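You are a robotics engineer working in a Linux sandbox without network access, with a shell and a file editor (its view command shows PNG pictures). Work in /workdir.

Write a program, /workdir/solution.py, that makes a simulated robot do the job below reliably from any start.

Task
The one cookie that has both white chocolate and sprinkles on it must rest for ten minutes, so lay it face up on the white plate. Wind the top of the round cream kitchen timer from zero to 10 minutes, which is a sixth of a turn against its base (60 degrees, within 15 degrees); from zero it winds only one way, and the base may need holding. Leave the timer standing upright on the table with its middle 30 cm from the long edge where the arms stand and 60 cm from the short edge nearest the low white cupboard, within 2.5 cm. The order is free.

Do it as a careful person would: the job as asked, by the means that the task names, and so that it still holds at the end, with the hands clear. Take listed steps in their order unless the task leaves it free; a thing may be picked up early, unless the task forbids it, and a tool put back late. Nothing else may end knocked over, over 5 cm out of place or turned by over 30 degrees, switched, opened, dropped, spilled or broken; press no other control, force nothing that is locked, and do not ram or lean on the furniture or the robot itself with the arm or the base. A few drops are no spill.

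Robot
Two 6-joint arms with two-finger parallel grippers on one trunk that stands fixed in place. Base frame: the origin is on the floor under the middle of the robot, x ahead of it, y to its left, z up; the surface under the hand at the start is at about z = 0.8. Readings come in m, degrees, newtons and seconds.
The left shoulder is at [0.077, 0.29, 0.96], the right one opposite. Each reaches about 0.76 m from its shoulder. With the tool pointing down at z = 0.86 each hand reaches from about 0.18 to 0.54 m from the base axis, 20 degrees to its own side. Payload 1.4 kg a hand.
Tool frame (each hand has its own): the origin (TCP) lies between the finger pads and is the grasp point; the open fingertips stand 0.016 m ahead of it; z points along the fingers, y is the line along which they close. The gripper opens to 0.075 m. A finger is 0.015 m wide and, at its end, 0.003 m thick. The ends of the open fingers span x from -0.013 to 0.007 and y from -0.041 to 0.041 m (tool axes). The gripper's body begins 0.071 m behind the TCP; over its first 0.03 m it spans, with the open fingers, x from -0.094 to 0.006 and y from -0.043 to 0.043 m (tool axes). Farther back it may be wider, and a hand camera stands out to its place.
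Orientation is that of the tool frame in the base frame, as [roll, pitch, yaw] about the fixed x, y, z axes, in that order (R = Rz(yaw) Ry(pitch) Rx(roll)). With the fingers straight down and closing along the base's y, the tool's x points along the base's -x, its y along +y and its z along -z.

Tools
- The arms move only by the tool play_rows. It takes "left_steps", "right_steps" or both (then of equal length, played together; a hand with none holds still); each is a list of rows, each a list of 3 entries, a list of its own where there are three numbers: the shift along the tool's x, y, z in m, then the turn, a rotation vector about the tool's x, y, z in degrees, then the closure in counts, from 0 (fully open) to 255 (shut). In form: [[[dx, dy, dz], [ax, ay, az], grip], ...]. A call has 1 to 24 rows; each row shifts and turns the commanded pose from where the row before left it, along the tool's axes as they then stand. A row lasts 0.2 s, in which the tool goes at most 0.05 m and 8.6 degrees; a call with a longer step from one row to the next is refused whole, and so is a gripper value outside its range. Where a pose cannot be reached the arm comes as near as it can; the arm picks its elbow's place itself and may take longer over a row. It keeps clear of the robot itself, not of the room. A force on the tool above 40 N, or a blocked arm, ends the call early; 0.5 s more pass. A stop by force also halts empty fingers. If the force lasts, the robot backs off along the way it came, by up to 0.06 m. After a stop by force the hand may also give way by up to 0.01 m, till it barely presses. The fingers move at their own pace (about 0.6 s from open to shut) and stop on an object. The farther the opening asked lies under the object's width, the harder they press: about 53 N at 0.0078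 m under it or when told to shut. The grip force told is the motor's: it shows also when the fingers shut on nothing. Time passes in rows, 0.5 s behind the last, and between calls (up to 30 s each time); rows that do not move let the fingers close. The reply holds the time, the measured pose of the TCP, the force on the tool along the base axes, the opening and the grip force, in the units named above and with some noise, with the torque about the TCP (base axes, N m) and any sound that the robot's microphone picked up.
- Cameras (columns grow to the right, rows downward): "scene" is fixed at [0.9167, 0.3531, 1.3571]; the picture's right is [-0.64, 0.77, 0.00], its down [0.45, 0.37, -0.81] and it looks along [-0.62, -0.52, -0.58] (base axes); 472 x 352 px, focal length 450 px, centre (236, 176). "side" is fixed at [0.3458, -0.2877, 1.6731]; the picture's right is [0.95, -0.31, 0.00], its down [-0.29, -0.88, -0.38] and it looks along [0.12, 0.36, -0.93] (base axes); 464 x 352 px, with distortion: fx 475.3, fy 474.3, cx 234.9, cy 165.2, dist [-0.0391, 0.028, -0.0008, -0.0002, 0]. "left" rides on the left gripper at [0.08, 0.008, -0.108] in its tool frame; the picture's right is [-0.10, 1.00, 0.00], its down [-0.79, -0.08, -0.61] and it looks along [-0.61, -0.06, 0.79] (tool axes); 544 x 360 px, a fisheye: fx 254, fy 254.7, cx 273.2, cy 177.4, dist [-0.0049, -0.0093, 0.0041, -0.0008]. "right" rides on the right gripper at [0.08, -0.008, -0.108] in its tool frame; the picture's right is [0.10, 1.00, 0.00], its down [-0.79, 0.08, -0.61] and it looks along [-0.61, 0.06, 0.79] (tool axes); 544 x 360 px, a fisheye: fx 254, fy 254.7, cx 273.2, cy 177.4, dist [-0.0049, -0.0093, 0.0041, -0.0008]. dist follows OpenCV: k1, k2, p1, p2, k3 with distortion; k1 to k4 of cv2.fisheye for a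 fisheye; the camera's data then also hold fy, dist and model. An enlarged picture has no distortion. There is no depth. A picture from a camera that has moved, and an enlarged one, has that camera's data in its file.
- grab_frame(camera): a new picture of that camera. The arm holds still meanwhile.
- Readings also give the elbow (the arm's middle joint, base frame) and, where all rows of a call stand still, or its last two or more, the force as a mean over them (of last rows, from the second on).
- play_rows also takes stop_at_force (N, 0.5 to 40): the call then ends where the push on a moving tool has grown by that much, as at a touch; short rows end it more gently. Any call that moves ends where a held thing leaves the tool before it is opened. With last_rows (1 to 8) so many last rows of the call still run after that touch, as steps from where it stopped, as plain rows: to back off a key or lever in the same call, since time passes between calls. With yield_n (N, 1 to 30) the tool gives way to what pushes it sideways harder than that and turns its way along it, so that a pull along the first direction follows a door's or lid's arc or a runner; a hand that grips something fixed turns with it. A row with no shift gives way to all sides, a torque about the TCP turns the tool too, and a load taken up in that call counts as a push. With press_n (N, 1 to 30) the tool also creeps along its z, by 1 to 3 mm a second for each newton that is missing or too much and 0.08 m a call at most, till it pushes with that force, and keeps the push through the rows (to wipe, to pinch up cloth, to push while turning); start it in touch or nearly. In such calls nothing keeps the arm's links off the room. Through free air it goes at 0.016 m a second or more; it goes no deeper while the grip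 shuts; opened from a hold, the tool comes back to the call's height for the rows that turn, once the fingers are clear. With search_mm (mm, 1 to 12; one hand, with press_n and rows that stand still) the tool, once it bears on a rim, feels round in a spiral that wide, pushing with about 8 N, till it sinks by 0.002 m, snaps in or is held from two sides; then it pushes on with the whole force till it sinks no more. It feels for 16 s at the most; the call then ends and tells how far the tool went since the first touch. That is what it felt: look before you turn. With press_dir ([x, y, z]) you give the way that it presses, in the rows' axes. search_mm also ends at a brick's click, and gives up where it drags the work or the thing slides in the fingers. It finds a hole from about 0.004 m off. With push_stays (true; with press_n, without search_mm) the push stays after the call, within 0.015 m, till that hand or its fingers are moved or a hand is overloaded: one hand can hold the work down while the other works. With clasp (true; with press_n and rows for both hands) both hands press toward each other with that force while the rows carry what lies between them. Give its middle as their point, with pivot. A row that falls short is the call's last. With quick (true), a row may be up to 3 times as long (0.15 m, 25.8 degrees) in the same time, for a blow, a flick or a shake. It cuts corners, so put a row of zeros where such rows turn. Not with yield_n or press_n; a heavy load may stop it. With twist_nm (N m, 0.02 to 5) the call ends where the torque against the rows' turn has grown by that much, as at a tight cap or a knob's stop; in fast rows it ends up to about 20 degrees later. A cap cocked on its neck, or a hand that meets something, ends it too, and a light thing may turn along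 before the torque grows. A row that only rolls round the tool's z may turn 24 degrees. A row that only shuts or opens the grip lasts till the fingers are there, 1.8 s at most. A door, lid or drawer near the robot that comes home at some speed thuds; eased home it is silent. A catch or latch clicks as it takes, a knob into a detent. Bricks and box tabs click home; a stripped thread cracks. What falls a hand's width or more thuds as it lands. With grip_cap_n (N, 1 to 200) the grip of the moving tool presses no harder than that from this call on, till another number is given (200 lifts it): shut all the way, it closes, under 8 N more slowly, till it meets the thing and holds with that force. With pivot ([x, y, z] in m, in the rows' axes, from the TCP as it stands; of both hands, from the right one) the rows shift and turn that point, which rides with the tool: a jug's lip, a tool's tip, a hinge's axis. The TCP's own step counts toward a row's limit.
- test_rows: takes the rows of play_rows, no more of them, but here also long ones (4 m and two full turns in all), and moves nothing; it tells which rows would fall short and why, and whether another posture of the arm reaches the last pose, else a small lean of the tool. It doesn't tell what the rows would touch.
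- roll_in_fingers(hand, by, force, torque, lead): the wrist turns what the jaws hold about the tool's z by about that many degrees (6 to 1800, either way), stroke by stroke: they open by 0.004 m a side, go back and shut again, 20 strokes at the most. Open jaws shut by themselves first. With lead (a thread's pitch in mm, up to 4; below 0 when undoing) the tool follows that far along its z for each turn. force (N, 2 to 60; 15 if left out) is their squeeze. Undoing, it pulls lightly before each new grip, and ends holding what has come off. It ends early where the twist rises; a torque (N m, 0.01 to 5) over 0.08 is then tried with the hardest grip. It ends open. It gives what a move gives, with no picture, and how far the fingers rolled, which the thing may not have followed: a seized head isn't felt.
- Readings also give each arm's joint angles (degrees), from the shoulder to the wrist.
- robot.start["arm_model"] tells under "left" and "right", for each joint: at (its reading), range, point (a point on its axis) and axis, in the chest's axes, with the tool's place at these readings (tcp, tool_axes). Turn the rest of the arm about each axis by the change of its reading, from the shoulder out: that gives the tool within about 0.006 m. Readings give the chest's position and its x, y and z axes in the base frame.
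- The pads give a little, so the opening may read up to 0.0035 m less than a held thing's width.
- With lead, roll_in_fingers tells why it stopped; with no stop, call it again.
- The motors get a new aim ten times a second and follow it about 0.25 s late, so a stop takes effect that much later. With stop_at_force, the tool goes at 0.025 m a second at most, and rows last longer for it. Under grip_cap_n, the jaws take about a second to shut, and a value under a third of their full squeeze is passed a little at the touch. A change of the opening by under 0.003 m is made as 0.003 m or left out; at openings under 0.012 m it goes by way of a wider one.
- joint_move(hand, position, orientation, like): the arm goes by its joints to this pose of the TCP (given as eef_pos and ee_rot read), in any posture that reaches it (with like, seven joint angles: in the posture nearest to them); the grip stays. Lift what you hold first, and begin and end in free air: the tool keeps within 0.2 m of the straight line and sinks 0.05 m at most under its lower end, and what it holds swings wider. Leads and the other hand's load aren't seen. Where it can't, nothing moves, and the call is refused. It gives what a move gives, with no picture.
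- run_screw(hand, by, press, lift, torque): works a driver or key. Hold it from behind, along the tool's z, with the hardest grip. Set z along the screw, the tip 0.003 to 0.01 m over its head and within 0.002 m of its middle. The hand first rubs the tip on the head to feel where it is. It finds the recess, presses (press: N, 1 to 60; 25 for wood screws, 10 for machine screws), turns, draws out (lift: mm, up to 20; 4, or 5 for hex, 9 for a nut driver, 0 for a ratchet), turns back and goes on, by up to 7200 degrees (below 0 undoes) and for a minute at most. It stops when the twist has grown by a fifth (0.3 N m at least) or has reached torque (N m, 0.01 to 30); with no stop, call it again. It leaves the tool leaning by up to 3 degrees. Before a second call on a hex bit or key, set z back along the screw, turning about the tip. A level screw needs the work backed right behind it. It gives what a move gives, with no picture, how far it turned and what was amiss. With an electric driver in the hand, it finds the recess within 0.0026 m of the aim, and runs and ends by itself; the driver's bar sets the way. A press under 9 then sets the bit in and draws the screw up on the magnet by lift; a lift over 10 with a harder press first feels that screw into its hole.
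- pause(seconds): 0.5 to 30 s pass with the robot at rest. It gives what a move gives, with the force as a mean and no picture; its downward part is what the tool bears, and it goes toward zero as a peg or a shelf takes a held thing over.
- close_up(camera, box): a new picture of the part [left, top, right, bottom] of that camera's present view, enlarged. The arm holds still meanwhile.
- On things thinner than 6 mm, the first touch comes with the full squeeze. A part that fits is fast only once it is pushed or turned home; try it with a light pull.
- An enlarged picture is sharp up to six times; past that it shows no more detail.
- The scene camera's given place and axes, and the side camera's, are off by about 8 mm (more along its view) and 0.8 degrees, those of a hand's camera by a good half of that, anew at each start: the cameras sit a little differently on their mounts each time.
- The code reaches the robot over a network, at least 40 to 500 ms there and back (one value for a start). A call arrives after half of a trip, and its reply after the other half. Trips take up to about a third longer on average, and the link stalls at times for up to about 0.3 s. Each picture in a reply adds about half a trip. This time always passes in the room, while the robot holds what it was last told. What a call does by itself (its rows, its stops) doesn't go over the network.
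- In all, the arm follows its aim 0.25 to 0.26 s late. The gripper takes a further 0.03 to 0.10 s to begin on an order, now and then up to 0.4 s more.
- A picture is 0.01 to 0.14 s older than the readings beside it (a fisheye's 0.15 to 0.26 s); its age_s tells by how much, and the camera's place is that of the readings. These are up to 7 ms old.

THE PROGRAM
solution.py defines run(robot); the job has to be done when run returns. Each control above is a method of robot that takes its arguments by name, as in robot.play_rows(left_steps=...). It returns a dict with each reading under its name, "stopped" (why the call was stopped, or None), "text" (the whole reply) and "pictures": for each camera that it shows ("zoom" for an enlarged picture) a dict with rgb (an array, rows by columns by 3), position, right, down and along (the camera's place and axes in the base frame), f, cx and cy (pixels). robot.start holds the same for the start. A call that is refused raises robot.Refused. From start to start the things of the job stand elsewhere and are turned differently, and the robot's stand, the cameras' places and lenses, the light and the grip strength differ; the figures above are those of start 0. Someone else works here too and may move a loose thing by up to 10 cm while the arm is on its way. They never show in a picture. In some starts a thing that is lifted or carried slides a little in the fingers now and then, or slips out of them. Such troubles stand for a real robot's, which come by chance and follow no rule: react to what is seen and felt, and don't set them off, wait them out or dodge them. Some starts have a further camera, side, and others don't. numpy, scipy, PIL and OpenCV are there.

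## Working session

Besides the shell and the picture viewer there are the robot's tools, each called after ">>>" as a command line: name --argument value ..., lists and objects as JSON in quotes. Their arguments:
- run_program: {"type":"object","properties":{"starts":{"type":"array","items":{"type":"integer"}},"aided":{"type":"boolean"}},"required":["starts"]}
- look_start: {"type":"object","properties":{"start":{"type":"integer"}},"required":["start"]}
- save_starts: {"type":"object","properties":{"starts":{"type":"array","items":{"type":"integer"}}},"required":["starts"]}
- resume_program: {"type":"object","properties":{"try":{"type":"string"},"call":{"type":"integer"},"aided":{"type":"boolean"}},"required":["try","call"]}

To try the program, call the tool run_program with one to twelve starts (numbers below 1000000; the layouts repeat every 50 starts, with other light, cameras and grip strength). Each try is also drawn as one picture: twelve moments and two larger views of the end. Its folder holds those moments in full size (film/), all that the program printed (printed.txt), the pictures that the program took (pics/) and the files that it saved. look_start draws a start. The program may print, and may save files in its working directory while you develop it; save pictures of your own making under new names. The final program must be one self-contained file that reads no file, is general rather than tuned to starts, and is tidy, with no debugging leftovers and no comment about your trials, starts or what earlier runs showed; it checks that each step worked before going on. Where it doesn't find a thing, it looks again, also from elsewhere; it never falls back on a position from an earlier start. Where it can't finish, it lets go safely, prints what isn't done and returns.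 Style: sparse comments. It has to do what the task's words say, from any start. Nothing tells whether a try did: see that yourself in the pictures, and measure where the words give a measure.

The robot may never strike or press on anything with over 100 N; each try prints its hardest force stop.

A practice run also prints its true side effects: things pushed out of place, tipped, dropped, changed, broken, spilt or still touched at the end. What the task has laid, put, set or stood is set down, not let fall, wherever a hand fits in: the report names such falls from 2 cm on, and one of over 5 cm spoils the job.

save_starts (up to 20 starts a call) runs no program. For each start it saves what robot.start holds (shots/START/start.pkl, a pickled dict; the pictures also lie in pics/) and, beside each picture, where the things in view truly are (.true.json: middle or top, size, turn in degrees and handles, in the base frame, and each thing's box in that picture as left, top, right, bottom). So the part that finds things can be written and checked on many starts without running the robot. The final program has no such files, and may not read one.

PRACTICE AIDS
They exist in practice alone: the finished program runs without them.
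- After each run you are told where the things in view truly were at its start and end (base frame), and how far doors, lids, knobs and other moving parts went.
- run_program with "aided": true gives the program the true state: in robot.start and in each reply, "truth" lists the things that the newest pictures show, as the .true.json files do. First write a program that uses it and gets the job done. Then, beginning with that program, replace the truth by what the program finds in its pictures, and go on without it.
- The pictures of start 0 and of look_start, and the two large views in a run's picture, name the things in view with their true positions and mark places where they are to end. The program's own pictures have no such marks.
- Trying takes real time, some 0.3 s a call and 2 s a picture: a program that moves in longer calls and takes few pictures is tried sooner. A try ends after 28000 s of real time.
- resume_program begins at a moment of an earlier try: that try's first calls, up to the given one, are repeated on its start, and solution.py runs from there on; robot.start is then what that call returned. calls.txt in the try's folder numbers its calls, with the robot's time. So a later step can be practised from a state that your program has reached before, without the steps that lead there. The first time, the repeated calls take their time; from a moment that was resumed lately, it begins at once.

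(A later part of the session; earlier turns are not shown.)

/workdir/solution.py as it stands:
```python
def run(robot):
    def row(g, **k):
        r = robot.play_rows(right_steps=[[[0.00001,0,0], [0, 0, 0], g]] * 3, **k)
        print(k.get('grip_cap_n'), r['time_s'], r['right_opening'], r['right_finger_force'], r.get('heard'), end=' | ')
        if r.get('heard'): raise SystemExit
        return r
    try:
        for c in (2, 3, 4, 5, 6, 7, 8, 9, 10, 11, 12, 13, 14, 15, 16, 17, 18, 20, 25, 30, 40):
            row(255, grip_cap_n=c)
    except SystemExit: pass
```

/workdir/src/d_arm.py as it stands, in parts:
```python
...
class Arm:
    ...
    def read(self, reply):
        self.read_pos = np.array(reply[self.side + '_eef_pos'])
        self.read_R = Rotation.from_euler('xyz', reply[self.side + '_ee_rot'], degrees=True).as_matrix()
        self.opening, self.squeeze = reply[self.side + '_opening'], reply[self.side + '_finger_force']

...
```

```bash
cd /workdir; for r in 014 015 016 017 018 019 020 021 022 023 024 025 026 027 028; do echo "== $r"; cat runs/${r}_start0/printed.txt | head -14 | cut -c1-330; done; echo; cat runs/032_start5/printed.txt | cut -c1-300
```

```text
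== 014
166.6 [0.3857, -0.1817, 0.819] 0.0391 0.0 [1.0, 0.4, -0.9] crash stopped in row 1 (right hand): the held thing left the tool; the commanded pose is now the measured one
167.4 [0.3857, -0.181, 0.8187] 0.026 0.3 [0.4, -1.6, 3.2] None None
168.2 [0.3861, -0.1812, 0.819] 0.0152 0.1 [3.1, 1.1, 0.7] None None
169.6 [0.3861, -0.1815, 0.819] 0.0115 6.6 [1.0, 1.4, 0.9] None None
170.4 [0.3861, -0.1815, 0.819] 0.0115 6.3 [1.2, 1.2, 0.4] None None
171.2 [0.38, -0.1835, 0.825] 0.0115 6.6 [3.1, 0.9, -1.9] None None
172.0 [0.3759, -0.1845, 0.8331] 0.0115 6.3 [3.2, 1.7, -1.3] None None
172.8 [0.371, -0.1867, 0.8422] 0.0115 6.8 [3.8, 1.7, -2.2] None None
173.7 [0.3643, -0.1883, 0.8515] 0.0115 6.8 [5.7, 0.8, -2.1] None None
== 015
123.8 [0.3829, -0.1819, 0.8185] 0.0619 0.0 [-0.5, -0.7, 3.7] None None
124.8 [0.3829, -0.1817, 0.8184] 0.0563 2.5 [-1.6, -1.5, 5.1] None None
125.6 [0.3829, -0.1817, 0.8184] 0.0563 2.8 [-0.8, -0.9, 4.8] None None
126.4 [0.383, -0.1817, 0.8184] 0.0563 2.4 [-2.1, -0.7, 4.7] None None
127.3 [0.383, -0.1817, 0.8184] 0.0563 2.5 [-2.5, -0.9, 5.3] None None
128.1 [0.383, -0.1817, 0.8184] 0.0563 2.8 [-1.5, -0.8, 4.2] None None
128.9 [0.383, -0.1817, 0.8183] 0.0563 2.0 [-1.8, -0.9, 4.4] None None
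129.7 [0.3794, -0.1819, 0.819] 0.0563 3.1 [3.2, -0.7, -1.4] None None
130.6 [0.3705, -0.1857, 0.8252] 0.0563 2.4 [4.5, 0.9, -1.7] None None
131.4 [0.366, -0.1884, 0.835] 0.0563 1.9 [4.9, 0.9, -0.9] None None
132.2 [0.3601, -0.1902, 0.8431] 0.0563 2.3 [3.8, 0.7, -1.1] None None
== 016
164.8 [0.3852, -0.1799, 0.8186] 0.0622 0.1 [0.1, -0.4, 1.7] None None
166.9 [0.3851, -0.1803, 0.8189] 0.0419 0.1 [-2.5, -0.5, -0.6] crash stopped in row 1 (right hand): the held thing left the tool; the commanded pose is now the measured one
167.7 [0.385, -0.18, 0.8189] 0.0299 0.1 [0.7, -0.3, 0.5] None None
168.8 [0.385, -0.1801, 0.819] 0.012 0.4 [1.9, 0.3, -0.3] None None
169.7 [0.385, -0.1802, 0.8189] 0.0112 17.3 [-0.7, 0.3, 0.0] None None
170.5 [0.385, -0.1802, 0.8189] 0.0112 17.0 [0.7, 0.4, 1.0] None None
171.3 [0.385, -0.1802, 0.8189] 0.0112 17.3 [1.0, -0.5, 0.3] None None
172.1 [0.3809, -0.1817, 0.8248] 0.0112 17.5 [4.5, 1.2, -1.8] None None
172.9 [0.3762, -0.1832, 0.8342] 0.0112 17.1 [5.1, 1.3, -1.8] None None
173.8 [0.371, -0.1852, 0.8426] 0.0112 16.7 [6.0, 0.6, -0.9] None None
174.6 [0.3637, -0.1871, 0.8517] 0.0112 17.6 [3.9, 0.7, -1.6] None None
== 017
45 None 123.8 0.8185 0.0619 0.0 3.7 None
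255 2 124.8 0.8184 0.0563 2.5 5.1 None
255 3 125.6 0.8184 0.0563 2.8 4.8 None
255 4 126.5 0.8184 0.0563 2.4 4.7 None
255 5 127.8 0.8183 0.0562 4.3 5.3 None
255 6 128.6 0.8183 0.0562 4.7 4.2 None
255 7 129.4 0.8183 0.0562 3.9 4.5 None
255 8 130.2 0.8183 0.0562 5.0 5.4 None
255 10 131.1 0.8183 0.0558 9.3 4.2 None
255 12 131.9 0.8183 0.0558 9.7 4.9 None
255 15 133.2 0.8182 0.0556 14.7 4.2 None
255 20 134.9 0.8191 0.0336 0.1 -0.7 crash
== 018
[40, 56] 200 164.6 0.8187 0.0584 0.1 None
[42, 58] 200 166.0 0.8187 0.0575 0.0 None
[44, 60] 200 167.5 0.8187 0.0574 0.1 None
[46, 62] 200 168.7 0.8189 0.0565 0.0 None
[48, 64] 200 169.7 0.819 0.0565 0.1 None
[50, 66] 200 170.9 0.8189 0.0562 2.8 None
[52, 68] 200 172.8 0.8189 0.0559 5.9 None
[255] 5 173.6 0.8189 0.0559 6.2 None
[255] 5 174.5 0.8189 0.0559 5.9 None
[255, 255, 255, 255] None 175.9 0.8406 0.056 6.4 None
== 019
66 4.7 cap 4 4.3 4.4 | 67 3.4 cap 4 4.1 4.4 | 64 2.2 cap 5 4.3 3.8 | 67 3.8 cap 5 3.9 3.7 | 66 4.1 cap 6 4.4 4.3 | 65 2.9 cap 6 6.0 5.8 | 66 2.6 cap 7 5.7 6.1 | 65 2.1 cap 7 7.0 7.2 | 64 2.1 cap 4 4.3 4.3 | HEARD [255] {'grip_cap_n': 4} crash stopped in row 1 (right hand): the held thing left the tool; the commanded pose is now 
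== 020
66 4.5 5.3 | 65 4.1 3.3 | 66 4.1 4.6 | 65 12.4 12.3 | 68 4.9 4.5 | 67 6.8 6.1 | 66 4.5 4.8 | 67 6.0 6.2 | 66 4.6 4.1 | 65 11.9 11.7 | 66 4.1 3.7 | 67 4.2 4.3 | 66 4.4 5.0 | 67 4.5 4.1 | 66 3.9 3.6 | 67 4.6 4.2 | 66 4.9 4.5 | HEARD [51, 67] {'grip_cap_n': 200} crash stopped in row 2 (right hand): the held thing left the tool; the
== 021
one16 [-0.53 -0.5  -0.48 -0.31 -0.21  0.07  0.32  0.38  0.41  0.44  0.54]
two11 [-0.5  -0.48 -0.44 -0.31 -0.21  0.04  0.32  0.38  0.44  0.45  0.61]
two16 [-0.5  -0.48 -0.44 -0.31 -0.21  0.04  0.32  0.38  0.44  0.45  0.61]
two24 [-0.5  -0.48 -0.44 -0.31 -0.21  0.04  0.32  0.38  0.44  0.45  0.61]
two50 [-0.5  -0.48 -0.44 -0.31 -0.21  0.04  0.32  0.38  0.44  0.45  0.61]
cap5 two16 [-1.51 -1.5  -1.49 -1.44 -1.33 -1.04  0.44  0.99  1.21  1.26  1.44]
cap5 two40 [-1.48 -1.4  -1.36 -1.11 -0.99 -0.36  0.11  0.22  1.31  1.32  1.48]
small 200 [(1, [0.2, 0.1]), (2, [0.2, 0.1]), (3, [0.2, 0.1]), (4, [0.2, 0.1]), (5, [0.2, 0.1]), (6, [-2.8, -2.9]), (8, [-2.8, -2.9]), (10, [-2.8, -2.9])]
small 5 [(1, [0.1, 0.2]), (2, [0.1, -0.8]), (3, [-0.9, 0.2]), (4, [-0.9, -0.6]), (5, [-0.9, -0.8]), (6, [-2.9, -0.8]), (8, [-3.2, -3.8]), (10, [-3.9, -2.8])]
== 022
one 62 56.76 {56.8: 8, 56.5: 7, 56.9: 2, 56.4: 1, 57.0: 1, 57.1: 3, 57.2: 1, 56.6: 1, 57.4: 1}
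one 63 56.47 {56.8: 7, 56.9: 4, 56.4: 1, 56.6: 3, 57.0: 1, 56.2: 5, 56.0: 1, 56.5: 2, 56.3: 1}
one 64 56.18 {56.0: 1, 56.6: 2, 56.5: 6, 56.2: 5, 55.7: 3, 55.9: 3, 55.8: 1, 56.4: 2, 56.3: 2}
one 65 55.88 {56.0: 3, 55.9: 3, 55.8: 4, 56.2: 6, 55.6: 3, 55.4: 3, 55.7: 1, 56.3: 2}
one 66 55.59 {54.8: 1, 55.9: 3, 55.8: 4, 55.0: 1, 56.2: 1, 55.4: 3, 56.0: 2, 55.1: 3, 55.2: 2, 55.3: 2, 55.7: 2, 55.6: 1}
one 67 55.29 {55.4: 7, 55.6: 5, 55.7: 1, 55.0: 3, 54.8: 4, 55.1: 3, 55.2: 1, 55.3: 1}
two 62 56.76 {56.8: 25}
two 63 56.47 {56.8: 25}
two 64 56.18 {55.8: 25}
two 65 55.88 {55.8: 25}
two 66 55.59 {55.8: 25}
two 67 55.29 {54.8: 25}
[(50, 60.8), (51, 59.8), (52, 59.8), (53, 59.8), (54, 58.8), (55, 58.8), (56, 58.8), (57, 57.8), (58, 57.8), (59, 57.8), (60, 57.8), (61, 56.8), (62, 56.8), (63, 56.8), (64, 55.8), (65, 55.8), (66, 55.8), (67, 54.8), (68, 54.8), (69, 54.8), (70, 54.8), (71, 53.8), (72, 53.8), (73, 53.8), (74, 52.8), (75, 52.8), (76, 52.8), (77, 
== 023
HEARD [68] {} crash stopped in row 1 (right hand): the held thing left the tool; the commanded pose is now the measured one
62 {(56.5, 0): 1, (57.0, 0): 1}
65 {(56.2, 4): 1, (56.3, 2): 1}
== 024
== 025
== 026
HEARD [65] {} crash None [(57.2, 56.4, 1.1), (56.4, 56.5, 1.0)]
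2 0 hold [] []
== 027
HEARD [71] {} None stopped in row 1 (right hand): the held thing left the tool; the commanded pose is now the measured one [(57.0, 57.0, 0.3), (55.9, 55.9, 0.1), (54.8, 55.0, 0.3)]
114 25 hold [(3, 3), (4, 12), (5, 5), (6, 1), (8, 2), (9, 2)] [(3, 2), (4, 11), (5, 7), (6, 1), (8, 2), (9, 2)]
== 028
0.6 57.5 | 0.1 57.5 | 0.1 57.5 | 0.0 57.5 | 0.1 57.5 | 0.2 57.5 | 0.1 57.5 | 0.1 57.5 | 760 110 hold [(0, 96), (2, 1), (3, 1), (4, 8), (5, 4)] [(0, 95), (1, 2), (4, 12), (5, 1)]

2 180.2 0.0521 2.0 None | 3 181.4 0.0521 2.1 None | 4 182.7 0.0518 5.8 None | 5 183.9 0.0518 6.6 None | 6 185.1 0.0518 5.7 None | 7 186.3 0.0518 6.5 None | 8 187.6 0.0518 6.2 None | 9 188.8 0.0518 6.0 None | 10 190.0 0.0518 6.4 None | 11 191.2 0.0515 10.5 None | 12 192.4 0.0515 11.3 None | 13 193.7 
```

```bash
cd /workdir && ls runs/024_start0 runs/025_start0 runs/028_start0; for r in 024 025; do echo == $r; tail -5 runs/${r}_start0/calls.txt | cut -c1-200; for f in runs/${r}_start0/*.txt; do case $f in *calls.txt) ;; *) echo $f; head -c 2500 $f;; esac; done; done; cat dev/x1.py
```

```text
runs/024_start0:
L.txt
calls.txt
film
film.png
pics
printed.txt
solution.py

runs/025_start0:
L.txt
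calls.txt
film
film.png
pics
printed.txt
solution.py

runs/028_start0:
L.txt
calls.txt
film
film.png
pics
printed.txt
solution.py
== 024
380 435.8 s play_rows
381 436.9 s play_rows
382 437.9 s play_rows
383 438.7 s play_rows
384 439.7 s play_rows
runs/024_start0/L.txt
[(38, 68.8, 63.8, 0.0, 0.8), (39, 67.8, 63.8, 0.1, 1.1), (40, 67.8, 62.8, 0.1, 0.8), (41, 66.8, 62.8, 0.0, 1.4), (42, 66.8, 62.8, 0.2, 0.8), (43, 66.8, 62.8, 0.0, 0.8), (44, 65.8, 61.9, 0.3, 1.3), (45, 65.9, 62.0, 0.2, 0.8), (46, 66.0, 61.7, 4.0, 1.0), (47, 65.8, 61.6, 4.8, 1.0), (48, 64.6, 61.6, 5.3, 1.4), (49, 64.6, 61.6, 5.0, 0.8), (38, 68.6, 63.6, 0.0, 0.9), (39, 67.6, 63.6, 0.0, 0.8), (40, 67.6, 63.6, 0.3, 1.0), (41, 67.6, 62.6, 0.0, 1.2), (42, 66.6, 62.6, 0.1, 1.0), (43, 66.6, 62.6, 0.0, 1.0), (44, 66.6, 61.9, 1.6, 1.0), (45, 65.9, 62.0, 0.6, 1.1), (46, 66.0, 60.7, 48.9, 1.5), (47, 65.8, 61.6, 4.3, 0.8), (48, 65.6, 61.4, 5.0, 1.1), (49, 64.6, 61.4, 5.3, 0.8), (38, 68.5, 63.5, 0.0, 1.1), (39, 68.5, 63.5, 0.1, 1.0), (40, 67.4, 63.5, 0.1, 1.0), (41, 67.4, 62.5, 0.0, 0.8), (42, 67.4, 62.5, 0.1, 1.0), (43, 67.4, 62.5, 0.1, 0.8), (44, 66.5, 62.5, 0.1, 1.0), (45, 66.5, 61.8, 1.6, 1.0), (46, 65.8, 61.9, 0.2, 5.6), (47, 65.9, 61.6, 3.8, 1.0), (48, 65.6, 61.4, 5.1, 1.0), (49, 65.5, 61.4, 6.0, 0.8), (38, 67.4, 63.5, 0.0, 1.3), (39, 67.4, 63.5, 0.0, 1.3), (40, 67.4, 63.5, 0.1, 1.0), (41, 67.4, 62.5, 0.1, 0.8), (42, 66.5, 62.5, 0.0, 1.3), (43, 66.5, 62.5, 0.2, 0.8), (44, 66.5, 62.5, 0.2, 1.1), (45, 65.5, 61.7, 0.7, 0.8), (46, 65.8, 61.7, 0.0, 5.7), (47, 65.8, 61.3, 3.7, 0.8), (48, 65.3, 60.2, 49.2, 0.9), (49, 64.3, 61.1, 4.8, 1.3), (38, 68.2, 64.1, 0.1, 0.9), (39, 68.2, 63.1, 0.0, 1.0), (40, 68.2, 63.1, 0.1, 0.9), (41, 67.1, 63.1, 0.0, 0.8), (42, 67.1, 63.1, 0.1, 0.9), (43, 67.1, 62.2, 0.1, 0.8), (44, 66.1, 62.2,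 0.2, 1.1), (45, 66.1, 62.2, 0.1, 1.1), (46, 66.1, 61.3, 1.3, 1.0), (47, 65.3, 61.4, 0.5, 5.6), (48, 65.4, 61.4, 0.1, 0.8), (49, 65.4, 61.0, 3.0, 1.1), (38, 69.0, 64.0, 0.0, 0.8), (39, 68.0, 64.0, 0.1, 0.9), (40, 68.0, 63.0, 0.3, 0.8), (41, 68.0, 63.0, 0.1, 1.1), (42, 67.0, 63.0, 0.1, 1.0), (43, 67.0, 62.0, 0.0, 1.1), (44, 67.0, 62.0, 0.1, 0.8), (45, 66.0, 62.0, 0.0, 1.0), (46, 66.0, 62.0, 0.1, 1.0), (47, 66.0, 61.0, 0.0, 1.0), (48, 66.0, 61.0, 0.5, 0.8), (49, 65.0, 61.0, 0.1, 1.2), (38, 68.0, 64.0, 0.1, 1.0), (39, 68.0, 64.0, 0.1, 1.0), (40, 67.0, 63.0, 0.0, 1.3), (41, 67.0, 63.0, 0.1, 1.0), (42, 67.0, 63.0, 0.0, 1.0), (43, 66.0, 62.0, 0.0, 1.4), (44, 66.0, 62.0, 0.0, 0.8), (45, 66.0, 62.0, 0.1, 0.9), (46, 66.0, 61.0, 0.1, 1.0), (47, 65.0, 61.0, 0.0, 1.4), (48, 65.0, 61.0, 0.1, 0.8), (49, 65.0, 61.0, 0.0, 1.1), (38, 68.0, 64.0, 0.0, 1.0), (39, 68.0, 64.0, 0.1, 0.8), (40, 68.0, 63.0, 0.2, 1.0), (41, 67.0, 63.0, 0.1, 0.8), (42, 67.0, 63.0, 0.0, 1.0), (43, runs/024_start0/printed.txt
== 025
884 1238.8 s play_rows
885 1239.8 s play_rows
886 1240.8 s play_rows
887 1242.1 s play_rows
888 1243.3 s play_rows
runs/025_start0/L.txt
[(0, 0.3, 61.8, 65.8, 61.9, 0.5, 0.8, ''), (1, 0.3, 61.8, 65.9, 62.0, 0.3, 5.6, "time_s: 86.4\nleft_eef_pos: [0.6971, 0.0323, 0.8564]\nleft_ee_rot: [179.9, 58.0, 144.8]\nleft_wrist_force: [0.8, -1.2, 0.0]\nleft_mean force: [1.27, -0.19, -0.09]\nleft_wrist_torque: [0.01, -0.01, -0.03]\nleft_opening: 0.062\nleft_finger_force: 0.3\nleft_joint angles: [20.3, 68.1, 0.0, 43.9, 10.9, 77.5, -8.0]\nleft_elbow: [0.3079, 0.2078, 1.058]\nright_eef_pos: [0.2106, -0.3794, 0.974]\nright_ee_rot: [180.0, -0.1, 179.1]\nright_wrist_force: [1.1, 0.1, -0.3]\nright_mean force: [0.97, 0.16, 0.37]\nright_wrist_torque: [-0.04, -0.02, -0.02]\nright_opening: 0.075\nright_finger_force: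 0.1\nright_joint angles: [-22.3, -13.5, 0.0, 117.8, 75.8, 90.0, -21.4]\nright_elbow: [0.0219, -0.2841, 1.2171]\nleft joints allow a turn about the tool's z of: [110.0, -120.0]\nchest position: [-0.0, 0.0, 0.96]\nchest axes: [[1.0, 0.0, 0.0], [0.0, 1.0, 0.0], [0.0, 0.0, 1.0]]"), (2, 0.3, 61.8, 66.0, 62.0, 0.5, 1.4, ''), (0, 0.6, 61.5, 66.0, 61.7, 3.9, 1.0, ''), (1, 0.6, 61.2, 65.8, 61.6, 4.9, 0.8, ''), (2, 0.6, 61.2, 65.6, 60.7, 49.0, 1.7, "time_s: 96.2\nleft_eef_pos: [0.6973, 0.0332, 0.8567]\nleft_ee_rot: [179.7, 58.1, 144.7]\nleft_wrist_force: [0.5, -0.4, -0.6]\nleft_mean force: [5.37, -1.77, -0.73]\nleft_wrist_torque: [-0.01, -0.02, 0.0]\nleft_opening: 0.0607\nleft_finger_force: 49.0\nleft_joint angles: [20.2, 67.9, 0.0, 44.3, 10.5, 77.5, -8.1]\nleft_elbow: [0.308, 0.208, 1.0589]\nright_eef_pos: [0.2105, -0.3794, 0.974]\nright_ee_rot: [180.0, -0.1, 179.1]\nright_wrist_force: [0.3, 1.0, -0.1]\nright_mean force: [0.99, 0.14, 0.14]\nright_wrist_torque: [-0.02, -0.02, -0.02]\nright_opening: 0.075\nright_finger_force: 0.0\nright_joint angles: [-22.3, -13.5, 0.0, 117.8, 75.7, 90.1, -21.4]\nright_elbow: [0.0219, -0.2841, 1.2171]\nleft joints allow a turn about the tool's z of: [110.0, -120.0]\nchest position: [-0.0, 0.0, 0.96]\nchest axes: [[1.0, 0.0, 0.0], [0.0, 1.0, 0.0], [0.0, 0.0, 1.0]]\nstopped in row 2 (left hand): the held thing left the tool; the commanded pose is now the measured one"), (0, 0.9, 60.9, 65.8, 61.6, 5.1, 1.0, ''), (1, 0.9, 60.9, 65.6, 61.6, 5.2, 0.8, ''), (2, 0.9, 60.9, 65.6, 61.6, 5.1, 1.5, ''), (0, 1.2, 60.6, 64.6, 61.6, 5.3, 1.0, ''), (1, 1.2, 60.6, 64.6, 61.6, 5.0, 1.0, ''), (2, 1.2, 60.6, 64.6, 61.6, 5.2, 1.2, ''), (0, 1.5, 60.3, 64.6, 61.4, 7.7, 1.6, ''), (1, 1.5, 60.3, 64.6, 61.6, 5.9, 0.8, ''), (2, 1.5, 60.3, 64.6, 61.6, 4.6, 1.5, ''), (0, 0.3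, 61.5, 65.6, 61.9, 1.1, 0.8, ''),runs/025_start0/printed.txt
def run(robot):
    def row(d, g, **k):
        r = robot.play_rows(right_steps=[[d, [0, 0, 0], g]], **k)
        print(r['time_s'], r['right_eef_pos'], r['right_opening'], r['right_finger_force'], r['right_wrist_force'], r.get('heard'), r['stopped'])
    for k in range(5): row([0, 0, 0], 255, grip_cap_n=CAP)
    for k in range(4): row([0.003, 0, -0.01], 255)
```

```bash
cd /workdir && cat > dev/x3.py <<'E'
import collections, math, random
def run(robot):
    def rows(gs, d=(0,0,0), **k):
        r = robot.play_rows(**{SIDE + '_steps': [[list(d), [0, 0, 0], g] for g in gs]}, **k)
        if r.get('heard') or r['stopped']: print('HEARD', gs, k, r.get('heard'), r['stopped'], L[-1][-4:]); raise SystemExit
        return r
    o = lambda r: r[SIDE + '_opening'] * 1000
    F = lambda r: r[SIDE + '_finger_force']
    cnt = lambda w: round(255 * (1 - w / 75))
    L = []; H = []
    try:
        r = rows([cnt(W0)], grip_cap_n=200)
        for n in range(REPS):
            L.append([])
            for k in range(14):
                t = r['time_s']; ask = o(r) - STEP
                r = rows([cnt(ask)] * NROW, (TINY * (-1) ** k, 0, 0), grip_cap_n=CAP)
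                L[-1].append((round(ask, 1), round(o(r), 1), F(r), round(r['time_s'] - t, 1)))
                if F(r) > LIM: break
            r = rows([cnt(ask)] * 3, (0.00001, 0, 0))
            H.append((L[-1][-1][2], F(r), o(r)))
            r = rows([cnt(o(r) + random.choice([3, 4]))], grip_cap_n=200)
    except SystemExit: pass
    print(sum(map(len, L)), len(H), 'hold', sorted(collections.Counter(round(h[0]) for h in H).items()), sorted(collections.Counter(round(h[1]) for h in H).items()), [h[2] for h in H][::8])
    open('L.txt', 'w').write('\n'.join(map(repr, L)))
E
(echo "SIDE='right'; W0=57; REPS=40; STEP=1.1; CAP=4; LIM=2.5; NROW=1; TINY=0"; cat dev/x3.py) > solution.py
```

```text
(no output)
```

>>> resume_program --try "031_start5" --call 101

```text
start 5: the program crashed; ended at 287 s after 145 calls; force stops 0; side effects: none; picture: runs/033_start5/film.png
truly, at the start (base frame, m): sprinkled dipped cookie middle [0.506, -0.206, 0.804], turned 90.0 degrees; side plate middle [0.68, -0.14, 0.81], turned -90.0 degrees; dial middle [0.679, 0.004, 0.848], turned to 0.0 degrees (shut 0.0, open 355.0); kitchen timer middle [0.679, 0.004, 0.817], turned -113.0 degrees; pine work table top [0.82, 0.35, 0.8], turned -90.0 degrees; bent silver twist tie middle [0.477, -0.287, 0.801]
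truly, at the end (base frame, m): sprinkled dipped cookie middle [0.506, -0.206, 0.804], turned 90.0 degrees; side plate middle [0.68, -0.14, 0.81], turned -90.0 degrees; dial middle [0.584, 0.17, 0.848], turned to 1.0 degrees (shut 0.0, open 355.0); kitchen timer middle [0.584, 0.17, 0.817], turned -101.0 degrees; pine work table top [0.82, 0.35, 0.8], turned -90.0 degrees; bent silver twist tie middle [0.477, -0.287, 0.801]; gold twist tie middle [0.63, -0.236, 0.801]; pink twist tie middle [0.63, -0.257, 0.801]; cream gift card middle [0.63, -0.325, 0.8], turned -4.0 degrees; pen middle [0.65, -0.4, 0.805], turned -2.0 degrees; pink gift card middle [0.82, -0.305, 0.8], turned -86.0 degrees; box lid middle [0.875, -0.13, 0.832], turned -94.0 degrees; standing clear gift bag middle [0.855, 0.02, 0.85]
truly, parts that move: dial turns from 0 (shut) to 355 (open) degrees: 0 at the start, 0 to 1.8 on the way, 1 at the end
Traceback (most recent call last):
  File "solution.py", line 23, in run
    r = rows([cnt(o(r) + random.choice([3, 4]))], grip_cap_n=200)
  File "solution.py", line 5, in rows
    r = robot.play_rows(**{SIDE + '_steps': [[list(d), [0, 0, 0], g] for g in gs]}, **k)
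Refused: -11 is not a number from 0 to 255
```

```bash
cd /workdir && sed -i 's/    except SystemExit: pass/    except (SystemExit, robot.Refused): pass/; s/cnt = lambda w: round(255 \* (1 - w \/ 75))/cnt = lambda w: max(0, round(255 * (1 - w \/ 75)))/' dev/x3.py; sed -n 98,150p runs/033_start5/calls.txt | tr '\n' ';' | cut -c1-1500; (echo "SIDE='right'; W0=57; REPS=4; STEP=1.1; CAP=4; LIM=2.5; NROW=1; TINY=0"; cat dev/x3.py) > solution.py
```

```text
98 158.0 s play_rows;99 159.2 s play_rows;100 159.4 s grab_frame;101 159.9 s close_up;102 161.0 s play_rows;103 162.3 s play_rows;104 163.1 s play_rows;105 163.9 s play_rows;106 164.8 s play_rows;107 165.6 s play_rows;108 166.4 s play_rows;109 167.2 s play_rows;110 168.0 s play_rows;111 168.9 s play_rows;112 169.7 s play_rows;113 170.5 s play_rows;114 171.3 s play_rows;115 172.2 s play_rows;116 173.0 s play_rows;117 174.2 s play_rows;118 175.0 s play_rows;119 175.8 s play_rows;120 176.7 s play_rows;121 177.5 s play_rows;122 178.3 s play_rows;123 179.1 s play_rows;124 180.0 s play_rows;125 181.0 s play_rows;126 181.8 s play_rows;127 182.7 s play_rows;128 183.5 s play_rows;129 184.3 s play_rows;130 185.2 s play_rows;131 186.0 s play_rows;132 186.8 s play_rows;133 188.0 s play_rows;134 189.3 s play_rows;135 190.2 s play_rows;136 191.0 s play_rows;137 191.8 s play_rows;138 192.6 s play_rows;139 193.4 s play_rows;140 194.2 s play_rows;141 195.1 s play_rows;142 195.9 s play_rows;143 196.8 s play_rows;144 197.6 s play_rows;145 198.4 s play_rows;146 199.2 s play_rows;147 200.1 s play_rows;148 200.9 s play_rows;149 202.1 s play_rows;150 203.0 s play_rows;
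```

>>> resume_program --try "031_start5" --call 101

```text
start 5: the program ran to its end; ended at 218 s after 65 calls; force stops 0; side effects: none; picture: runs/034_start5/film.png
truly, at the start (base frame, m): sprinkled dipped cookie middle [0.506, -0.206, 0.804], turned 90.0 degrees; side plate middle [0.68, -0.14, 0.81], turned -90.0 degrees; dial middle [0.679, 0.004, 0.848], turned to 0.0 degrees (shut 0.0, open 355.0); kitchen timer middle [0.679, 0.004, 0.817], turned -113.0 degrees; pine work table top [0.82, 0.35, 0.8], turned -90.0 degrees; bent silver twist tie middle [0.477, -0.287, 0.801]
truly, at the end (base frame, m): sprinkled dipped cookie middle [0.506, -0.206, 0.804], turned 90.0 degrees; side plate middle [0.68, -0.14, 0.81], turned -90.0 degrees; dial middle [0.584, 0.17, 0.848], turned to 1.0 degrees (shut 0.0, open 355.0); kitchen timer middle [0.584, 0.17, 0.817], turned -101.0 degrees; pine work table top [0.82, 0.35, 0.8], turned -90.0 degrees; bent silver twist tie middle [0.477, -0.287, 0.801]; gold twist tie middle [0.63, -0.236, 0.801]; pink twist tie middle [0.63, -0.257, 0.801]; cream gift card middle [0.63, -0.325, 0.8], turned -4.0 degrees; pen middle [0.65, -0.4, 0.805], turned -2.0 degrees; pink gift card middle [0.82, -0.305, 0.8], turned -86.0 degrees; gift box middle [0.875, -0.13, 0.816], turned -94.0 degrees; box lid middle [0.875, -0.13, 0.832], turned -94.0 degrees; standing clear gift bag middle [0.855, 0.02, 0.85]
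truly, parts that move: dial turns from 0 (shut) to 355 (open) degrees: 0 at the start, 0 to 1 on the way, 1 at the end
56 4 hold [(0, 4)] [(0, 4)] [56.0]
```

```bash
cd /workdir && cat runs/034_start5/L.txt
```

```text
[(55.7, 56.0, 0.0, 1.3), (54.9, 56.0, 0.0, 0.8), (54.9, 56.0, 0.0, 0.8), (54.9, 56.0, 0.1, 0.9), (54.9, 56.0, 0.0, 0.8), (54.9, 56.0, 0.0, 0.8), (54.9, 56.0, 0.1, 0.8), (54.9, 56.0, 0.1, 0.8), (54.9, 56.0, 0.1, 0.9), (54.9, 56.0, 0.1, 0.8), (54.9, 56.0, 0.1, 0.8), (54.9, 56.0, 0.0, 0.8), (54.9, 56.0, 0.1, 0.9), (54.9, 56.0, 0.1, 0.8)]
[(58.8, 59.9, 0.0, 0.8), (58.8, 59.9, 0.1, 0.9), (58.8, 59.9, 0.0, 0.8), (58.8, 59.9, 0.0, 0.8), (58.8, 59.9, 0.0, 0.8), (58.8, 59.9, 0.0, 0.9), (58.8, 59.9, 0.0, 1.0), (58.8, 59.9, 0.1, 0.8), (58.8, 59.9, 0.0, 0.9), (58.8, 59.9, 0.1, 0.8), (58.8, 59.9, 0.2, 0.8), (58.8, 59.9, 0.2, 0.9), (58.8, 59.9, 0.0, 0.8), (58.8, 59.9, 0.1, 0.8)]
[(62.7, 60.8, 0.0, 1.4), (59.7, 60.8, 0.0, 0.8), (59.7, 60.8, 0.1, 0.8), (59.7, 60.8, 0.0, 0.9), (59.7, 60.8, 0.2, 0.8), (59.7, 60.8, 0.0, 0.8), (59.7, 60.8, 0.1, 0.8), (59.7, 60.8, 0.0, 0.8), (59.7, 60.8, 0.1, 0.8), (59.7, 60.8, 0.1, 0.9), (59.7, 60.8, 0.2, 0.8), (59.7, 60.8, 0.0, 0.8), (59.7, 60.8, 0.0, 0.8), (59.7, 60.8, 0.1, 0.8)]
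[(63.6, 61.9, 0.0, 0.8), (60.8, 61.6, 0.0, 0.8), (60.5, 61.6, 0.0, 0.8), (60.5, 61.6, 0.0, 0.9), (60.5, 61.6, 0.0, 0.8), (60.5, 61.6, 0.1, 0.8), (60.5, 61.6, 0.0, 0.8), (60.5, 61.6, 0.1, 0.9), (60.5, 61.6, 0.1, 0.8), (60.5, 61.6, 0.0, 0.8), (60.5, 61.6, 0.0, 0.8), (60.5, 61.6, 0.1, 0.8), (60.5, 61.6, 0.0, 0.9), (60.5, 61.6, 0.1, 0.8)]
```

```bash
cd /workdir && cat > dev/x4.py <<'E'
import collections, math, random
import numpy as np
from scipy.spatial.transform import Rotation
def run(robot):
    last = [robot.start]
    def play(rows, **k):
        r = robot.play_rows(**{SIDE + '_steps': rows}, **k); last[0] = r
        if r.get('heard') or r['stopped']: print('HEARD', rows[-1], r.get('heard'), r['stopped'], L[-1][-3:]); raise SystemExit
        return r
    def rows(gs, d=(0,0,0), **k): return play([[list(d), [0, 0, 0], g] for g in gs], **k)
    o = lambda r: r[SIDE + '_opening'] * 1000
    F = lambda r: r[SIDE + '_finger_force']
    cnt = lambda w: max(0, int(255 * (1 - w / 75)))
    L = []; H = []
    try:
        r = rows([cnt(W0)], grip_cap_n=200)
        for n in range(REPS):
            L.append([])
            for k in range(12):
                t = r['time_s']; w = o(r); g = cnt(w - 5 + OFF)
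                r = rows([g] * NROW, (TINY * (-1) ** k, 0, 0))
                L[-1].append((round(w - 5, 1), round(75 - g * 75 / 255, 2), round(o(r), 1), F(r), round(r['time_s'] - t, 1)))
                if F(r) > LIM: break
                r = rows([cnt(o(r) + 4)])
            f = F(r); r = rows([g] * 3, (0.00001, 0, 0))
            H.append((f, F(r), o(r)))
            g = cnt(o(r) + 7); r = rows([g])
            R = Rotation.from_euler('xyz', r[SIDE + '_ee_rot'], degrees=True).as_matrix()
            a = (1 if (n + 4) // 8 % 2 == 0 else -1) * SPIN
            r = play([[[0, 0, 0], (R[2] * a / 2).tolist(), g]] * 2, pivot=[0.002, 0, 0.009])
    except (SystemExit, robot.Refused): pass
    print(sum(map(len, L)), len(H), 'hold', sorted(collections.Counter(round(h[0]) for h in H).items()), sorted(collections.Counter(round(h[1]) for h in H).items()), [round(h[2],1) for h in H][::3])
    open('L.txt', 'w').write('\n'.join(map(repr, L)))
E
(echo "SIDE='right'; W0=61; REPS=60; OFF=0; LIM=3; NROW=1; TINY=0; SPIN=3.5"; cat dev/x4.py) > solution.py
```

```text
(no output)
```

>>> resume_program --try "031_start5" --call 101

```text
start 5: the program ran to its end; ended at 172 s after 12 calls; force stops 0; side effects: dipped cookie broken; picture: runs/035_start5/film.png
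truly, at the start (base frame, m): sprinkled dipped cookie middle [0.506, -0.206, 0.804], turned 90.0 degrees; side plate middle [0.68, -0.14, 0.81], turned -90.0 degrees; dial middle [0.679, 0.004, 0.848], turned to 0.0 degrees (shut 0.0, open 355.0); kitchen timer middle [0.679, 0.004, 0.817], turned -113.0 degrees; pine work table top [0.82, 0.35, 0.8], turned -90.0 degrees; bent silver twist tie middle [0.477, -0.287, 0.801]
truly, at the end (base frame, m): sprinkled dipped cookie middle [7.7, -1.652, -59.996], turned 89.0 degrees; side plate middle [0.68, -0.14, 0.81], turned -90.0 degrees; dial middle [0.584, 0.17, 0.848], turned to 1.0 degrees (shut 0.0, open 355.0); kitchen timer middle [0.584, 0.17, 0.817], turned -101.0 degrees; pine work table top [0.82, 0.35, 0.8], turned -90.0 degrees; bent silver twist tie middle [0.477, -0.287, 0.801]; gold twist tie middle [0.63, -0.236, 0.801]; pink twist tie middle [0.63, -0.257, 0.801]; cream gift card middle [0.63, -0.325, 0.8], turned -4.0 degrees; pen middle [0.65, -0.4, 0.805], turned -2.0 degrees; pink gift card middle [0.82, -0.305, 0.8], turned -86.0 degrees; gift box middle [0.875, -0.13, 0.816], turned -94.0 degrees; box lid middle [0.875, -0.13, 0.832], turned -94.0 degrees; standing clear gift bag middle [0.855, 0.02, 0.85]
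truly, parts that move: dial turns from 0 (shut) to 355 (open) degrees: 0 at the start, 0 to 1 on the way, 1 at the end
HEARD [[0, 0, 0], [0, 0, 0], 81] crash stopped in row 1 (right hand): the held thing left the tool; the commanded pose is now the measured one [(53.8, 53.82, 53.8, 0.5, 0.8), (52.7, 52.94, 52.9, 0.1, 1.0), (51.8, 52.06, 52.1, 2.0, 1.0)]
5 0 hold [] [] []
```

```bash
cd /workdir && python - <<'E'
import glob
for l in open(sorted(glob.glob('runs/*/L.txt'))[-1]).read().split('\n')[-24:]: print([x for x in eval(l) if x[3]>0.4 or x[4]>1.6])
E
```

```text
[(53.8, 53.82, 53.8, 0.5, 0.8), (51.8, 52.06, 52.1, 2.0, 1.0)]
```

```bash
cd /workdir && cat runs/025_start0/solution.py | head -40; python - <<'E'
import collections
L=eval(open('runs/025_start0/L.txt').read())
D=collections.defaultdict(list)
for m,d,ask,wide,o,F,t,_ in L: D[m,d].append('%.1f%s'%(F,'*' if t>3 else ''))
for k in sorted(D): print(k,' '.join(D[k]))
print([(x[:7]) for x in L if 10<x[5]<40])
E
```

```text
def run(robot):
    sgn = [1]
    def rows(gs, tiny, **k):
        sgn[0] *= -1
        return robot.play_rows(left_steps=[[[0.00001 * tiny * sgn[0], 0, 0], [0, 0, 0], g] for g in gs], **k)
    o = lambda r: round(r['left_opening'] * 1000, 1)
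    rows([70], 0); rows([20], 0)
    L = []; w = 62.0
    for n in range(420):
        mode = n % 3
        depth = (0.3, 0.6, 0.9, 1.2, 1.5)[n // 3 % 5]
        g = round(255 * (1 - (w - depth) / 75))
        tiny, k = (mode > 0), (1, 1, 3)[mode]
        a = rows([g - 15] * k, tiny)
        r = rows([g] * k, tiny)
        f = r['left_finger_force']
        L.append((mode, depth, round(75 * (1 - g / 255), 1), o(a), o(r), f, round(r['time_s'] - a['time_s'], 1), r['text'] if f > 15 or r['time_s'] - a['time_s'] > 3 else ''))
        if 1 < f < 15: w = o(r) + f * 0.04
        elif f <= 1 and depth > 0.8: w -= 0.3
    open('L.txt', 'w').write(repr(L))
(0, 0.3) 0.5 1.1 1.3* 1.5 1.9 1.6 1.4 1.8 1.6 1.2 1.7 1.4 1.6 2.3 1.3* 1.9 1.9 1.3 1.2 1.9 1.6 1.9 1.5 1.4 1.8 1.8 1.0* 1.4
(0, 0.6) 3.9 48.7 1.6 4.1 3.9 4.2 4.3 0.3 4.0 0.0* 3.8 0.1* 4.3 3.4 0.2 3.3 3.8 0.3 4.1 0.2* 0.6 4.2 0.0* 3.7 3.9 4.0 3.1 3.8
(0, 0.9) 5.1 3.7 4.9 4.7 5.0 4.7 5.1 4.1 4.4 4.3 5.2 3.9 3.9 4.7 4.5 5.1 5.2 4.5 4.7 4.0 4.5 5.1 4.7 5.3 4.3 4.5 4.2 4.3
(0, 1.2) 5.3 5.8 5.1 5.4 5.2 5.2 5.1 5.3 5.4 4.7 4.7 4.8 5.2 5.2 5.3 5.5 5.1 5.3 5.6 5.7 5.1 4.8 5.1 5.0 5.6 5.5 5.5 5.6
(0, 1.5) 7.7 7.9 4.9 6.5 6.9 6.8 19.9 7.1 20.4 20.0 20.5 6.7 20.5 20.4 6.9 6.3 20.8 6.8 7.1 20.0 6.6 20.7 7.3 6.8 7.0 20.8 6.9 21.0
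(1, 0.3) 0.3* 0.9 0.4 0.0* 0.9* 0.8* 0.8 0.5 0.7 0.6 0.3* 0.9 0.9* 0.6 0.1 0.0* 0.8* 0.4 0.1* 0.7 0.4 0.2* 0.6 0.6* 0.1* 0.1* 0.8* 0.3*
(1, 0.6) 4.9 1.1* 4.0 5.0 4.7 5.0 4.7 48.1 5.1 12.2 5.0 11.7 4.6 5.1 11.9 4.8 4.3 12.3 5.1 47.9 47.6 4.1 12.4 4.7 5.0 4.9 4.2 5.0
(1, 0.9) 5.2 4.8 4.7 5.9 5.5 4.9 5.4 5.2 5.2 5.4 5.3 4.8 5.5 4.9 5.1 5.1 4.9 5.3 5.3 5.3 4.8 4.7 4.9 5.4 5.2 5.0 5.4 5.5
(1, 1.2) 5.0 5.5 5.1 5.4 5.0 6.1 5.6 5.4 5.6 4.8 5.6 5.2 5.4 5.3 5.0 5.4 4.7 5.3 5.1 5.0 5.9 5.3 5.2 5.1 5.3 5.2 5.1 5.3
(1, 1.5) 5.9 5.7 9.9 5.7 5.6 6.2 6.5 5.3 6.4 5.2 6.6 5.4 5.9 6.0 5.7 5.5 6.5 5.6 5.2 7.8 6.2 5.9 5.6 5.7 5.4 6.5 6.1 6.4
(2, 0.3) 0.5 0.4 0.2 0.4* 0.0 0.4 0.3* 0.6 0.1* 0.4 0.3* 0.4 0.2 0.1* 0.3* 0.0 0.1* 0.2 0.2* 1.1* 0.5* 0.3* 0.1 0.5 0.4 0.3 0.2* 0.0*
(2, 0.6) 49.0 0.2* 49.0 48.5 49.2 48.6 49.3 1.1* 49.5 2.5 49.3 3.3 49.3 49.4 2.4 49.2 49.9 2.7 49.6 0.8* 0.8* 48.7 2.7 49.8 49.7 49.2 49.3 49.3
(2, 0.9) 5.1 5.3 5.4 5.2 6.0 4.5 5.5 5.0 6.3 4.9 5.5 5.2 5.2 5.5 5.2 5.5 5.0 5.3 5.1 5.3 5.5 5.3 5.0 5.3 5.6 5.9 5.2 5.3
(2, 1.2) 5.2 4.8 5.1 5.2 5.8 5.5 5.1 5.8 5.2 4.9 5.3 5.4 5.5 5.4 5.5 5.0 5.3 5.2 5.5 5.4 4.9 5.1 5.2 5.5 5.6 5.5 5.3 6.0
(2, 1.5) 4.6 5.3 6.5 7.2 7.3 6.2 5.7 6.9 5.5 7.1 5.9 6.8 9.8 5.4 6.8 7.0 5.3 6.5 6.8 5.9 6.9 5.3 7.4 6.9 7.2 5.6 6.3 5.8
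[(0, 1.5, 60.3, 64.6, 61.0, 19.9, 0.8), (0, 1.5, 60.3, 64.6, 61.1, 20.4, 0.9), (1, 0.6, 61.5, 66.0, 61.3, 12.2, 1.2), (0, 1.5, 60.3, 64.6, 61.0, 20.0, 0.8), (0, 1.5, 60.3, 64.6, 61.0, 20.5, 0.8), (1, 0.6, 61.5, 66.0, 61.3, 11.7, 1.2), (0, 1.5, 60.3, 64.6, 61.1, 20.5, 0.9), (0, 1.5, 60.3, 64.6, 61.0, 20.4, 0.8), (1, 0.6, 61.5, 66.0, 61.3, 11.9, 1.0), (0, 1.5, 60.3, 64.6, 61.1, 20.8, 0.9), (1, 0.6, 61.5, 66.0, 61.4, 12.3, 0.8), (0, 1.5, 60.3, 64.6, 61.1, 20.0, 0.8), (0, 1.5, 60.3, 64.6, 61.1, 20.7, 0.8), (1, 0.6, 61.5, 66.0, 61.3, 12.4, 0.8), (0, 1.5, 60.3, 64.6, 61.1, 20.8, 0.8), (0, 1.5, 60.3, 64.6, 61.1, 21.0, 0.8)]
```

```bash
cd /workdir && (echo "SIDE='right'; W0=61; REPS=60; OFF=0; LIM=3; NROW=1; TINY=0.00001; SPIN=3.5"; cat dev/x4.py) > solution.py; cat > dev/showL.py <<'E'
import glob,sys
for l in open(sorted(glob.glob('/workdir/runs/*/L.txt'))[-1]).read().split('\n')[-int(sys.argv[1]):]: print(' '.join('%.1f %.2f>%.1f F%.1f t%.1f |'%x for x in eval(l) if x[3]>0.5 or x[4]>1.6))
E
```

```text
(no output)
```

>>> resume_program --try "031_start5" --call 101

```text
start 5: the program ran to its end; ended at 171 s after 12 calls; force stops 0; side effects: dipped cookie broken; picture: runs/036_start5/film.png
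truly, at the start (base frame, m): sprinkled dipped cookie middle [0.506, -0.206, 0.804], turned 90.0 degrees; side plate middle [0.68, -0.14, 0.81], turned -90.0 degrees; dial middle [0.679, 0.004, 0.848], turned to 0.0 degrees (shut 0.0, open 355.0); kitchen timer middle [0.679, 0.004, 0.817], turned -113.0 degrees; pine work table top [0.82, 0.35, 0.8], turned -90.0 degrees; bent silver twist tie middle [0.477, -0.287, 0.801]
truly, at the end (base frame, m): sprinkled dipped cookie middle [7.7, -1.652, -59.996], turned 89.0 degrees; side plate middle [0.68, -0.14, 0.81], turned -90.0 degrees; dial middle [0.584, 0.17, 0.848], turned to 1.0 degrees (shut 0.0, open 355.0); kitchen timer middle [0.584, 0.17, 0.817], turned -101.0 degrees; pine work table top [0.82, 0.35, 0.8], turned -90.0 degrees; bent silver twist tie middle [0.477, -0.287, 0.801]; gold twist tie middle [0.63, -0.236, 0.801]; pink twist tie middle [0.63, -0.257, 0.801]; cream gift card middle [0.63, -0.325, 0.8], turned -4.0 degrees; pen middle [0.65, -0.4, 0.805], turned -2.0 degrees; pink gift card middle [0.82, -0.305, 0.8], turned -86.0 degrees; gift box middle [0.875, -0.13, 0.816], turned -94.0 degrees; box lid middle [0.875, -0.13, 0.832], turned -94.0 degrees; standing clear gift bag middle [0.855, 0.02, 0.85]
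truly, parts that move: dial turns from 0 (shut) to 355 (open) degrees: 0 at the start, 0 to 1 on the way, 1 at the end
HEARD [[-1e-05, 0, 0], [0, 0, 0], 81] crash stopped in row 1 (right hand): the held thing left the tool; the commanded pose is now the measured one [(53.8, 53.82, 53.8, 0.2, 1.1), (52.7, 52.94, 52.9, 0.1, 0.8), (51.8, 52.06, 52.1, 2.0, 1.0)]
5 0 hold [] [] []
```

```bash
cd /workdir && python dev/showL.py 30
```

```text
51.8 52.06>52.1 F2.0 t1.0 |
```

```bash
cd /workdir && (echo "SIDE='right'; W0=61; REPS=60; OFF=0.1; LIM=1.2; NROW=1; TINY=0; SPIN=3.5"; cat dev/x4.py) > solution.py
```

```text
(no output)
```

>>> resume_program --try "031_start5" --call 101

```text
start 5: the program ran to its end; ended at 321 s after 162 calls; force stops 0; side effects: dipped cookie broken; picture: runs/037_start5/film.png
truly, at the start (base frame, m): sprinkled dipped cookie middle [0.506, -0.206, 0.804], turned 90.0 degrees; side plate middle [0.68, -0.14, 0.81], turned -90.0 degrees; dial middle [0.679, 0.004, 0.848], turned to 0.0 degrees (shut 0.0, open 355.0); kitchen timer middle [0.679, 0.004, 0.817], turned -113.0 degrees; pine work table top [0.82, 0.35, 0.8], turned -90.0 degrees; bent silver twist tie middle [0.477, -0.287, 0.801]
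truly, at the end (base frame, m): sprinkled dipped cookie middle [7.7, -1.652, -59.996], turned 90.0 degrees; side plate middle [0.68, -0.14, 0.81], turned -90.0 degrees; dial middle [0.584, 0.17, 0.848], turned to 1.0 degrees (shut 0.0, open 355.0); kitchen timer middle [0.584, 0.17, 0.817], turned -101.0 degrees; pine work table top [0.82, 0.35, 0.8], turned -90.0 degrees; bent silver twist tie middle [0.477, -0.287, 0.801]; gold twist tie middle [0.63, -0.236, 0.801]; pink twist tie middle [0.63, -0.257, 0.801]; cream gift card middle [0.63, -0.325, 0.8], turned -4.0 degrees; pen middle [0.65, -0.4, 0.805], turned -2.0 degrees; pink gift card middle [0.82, -0.305, 0.8], turned -86.0 degrees; box lid middle [0.875, -0.13, 0.832], turned -94.0 degrees; gift box middle [0.875, -0.13, 0.816], turned -94.0 degrees; standing clear gift bag middle [0.855, 0.02, 0.85]
truly, parts that move: dial turns from 0 (shut) to 355 (open) degrees: 0 at the start, 0 to 1 on the way, 1 at the end
HEARD [[0, 0, 0], [0, 0, 0], 81] crash stopped in row 1 (right hand): the held thing left the tool; the commanded pose is now the measured one [(54.1, 54.41, 54.0, 0.2, 1.1), (53.0, 53.24, 52.9, 0.0, 1.0), (51.8, 52.06, 52.1, 0.9, 1.0)]
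63 17 hold [(2, 7), (3, 6), (4, 4)] [(1, 2), (2, 5), (3, 8), (4, 2)] [52.1, 52.9, 51.8, 52.4, 52.9, 52.4]
```

```bash
cd /workdir && python dev/showL.py 60
```

```text
51.8 52.06>52.1 F2.0 t1.0 |
51.3 51.47>51.8 F3.9 t0.9 |
51.8 52.06>52.4 F3.6 t1.1 |
52.4 52.65>52.9 F2.3 t1.1 |
53.0 53.24>53.2 F2.6 t1.1 |
52.1 52.35>52.6 F3.0 t0.8 |
51.3 51.47>51.8 F3.4 t1.0 |
51.6 51.76>52.1 F3.0 t1.0 |
51.8 52.06>52.1 F3.0 t0.8 |
52.1 52.35>52.6 F2.1 t1.0 |
52.4 52.65>52.9 F1.8 t1.0 |
53.0 53.24>53.2 F1.5 t1.0 |
52.4 52.65>52.9 F4.1 t0.8 |
53.0 53.24>53.2 F1.2 t1.0 | 52.1 52.35>52.9 F4.2 t0.9 |
52.7 52.94>52.9 F1.7 t1.0 |
52.1 52.35>52.4 F2.2 t1.0 |
51.3 51.47>52.1 F3.4 t1.1 |
51.8 52.06>52.1 F0.9 t1.0 |
```

```bash
cd /workdir && cat > dev/x5.py <<'E'
def run(robot):
    for g, k in SEQ:
        r = robot.play_rows(right_steps=[[[0, 0, 0], [0, 0, 0], g]], **k)
        print(g, '%.2f' % (75 - g * 75 / 255), k or '', r['time_s'], r['right_opening'], r['right_finger_force'], r.get('heard') or '', end=' | ')
        if r.get('heard'): break
E
(echo "SEQ=[(80,{}),(80,{}),(65,{}),(80,{}),(68,{}),(80,{}),(68,{}),(81,{}),(68,{}),(82,{}),(68,{}),(83,{})]"; cat dev/x5.py) > solution.py
```

```text
(no output)
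```

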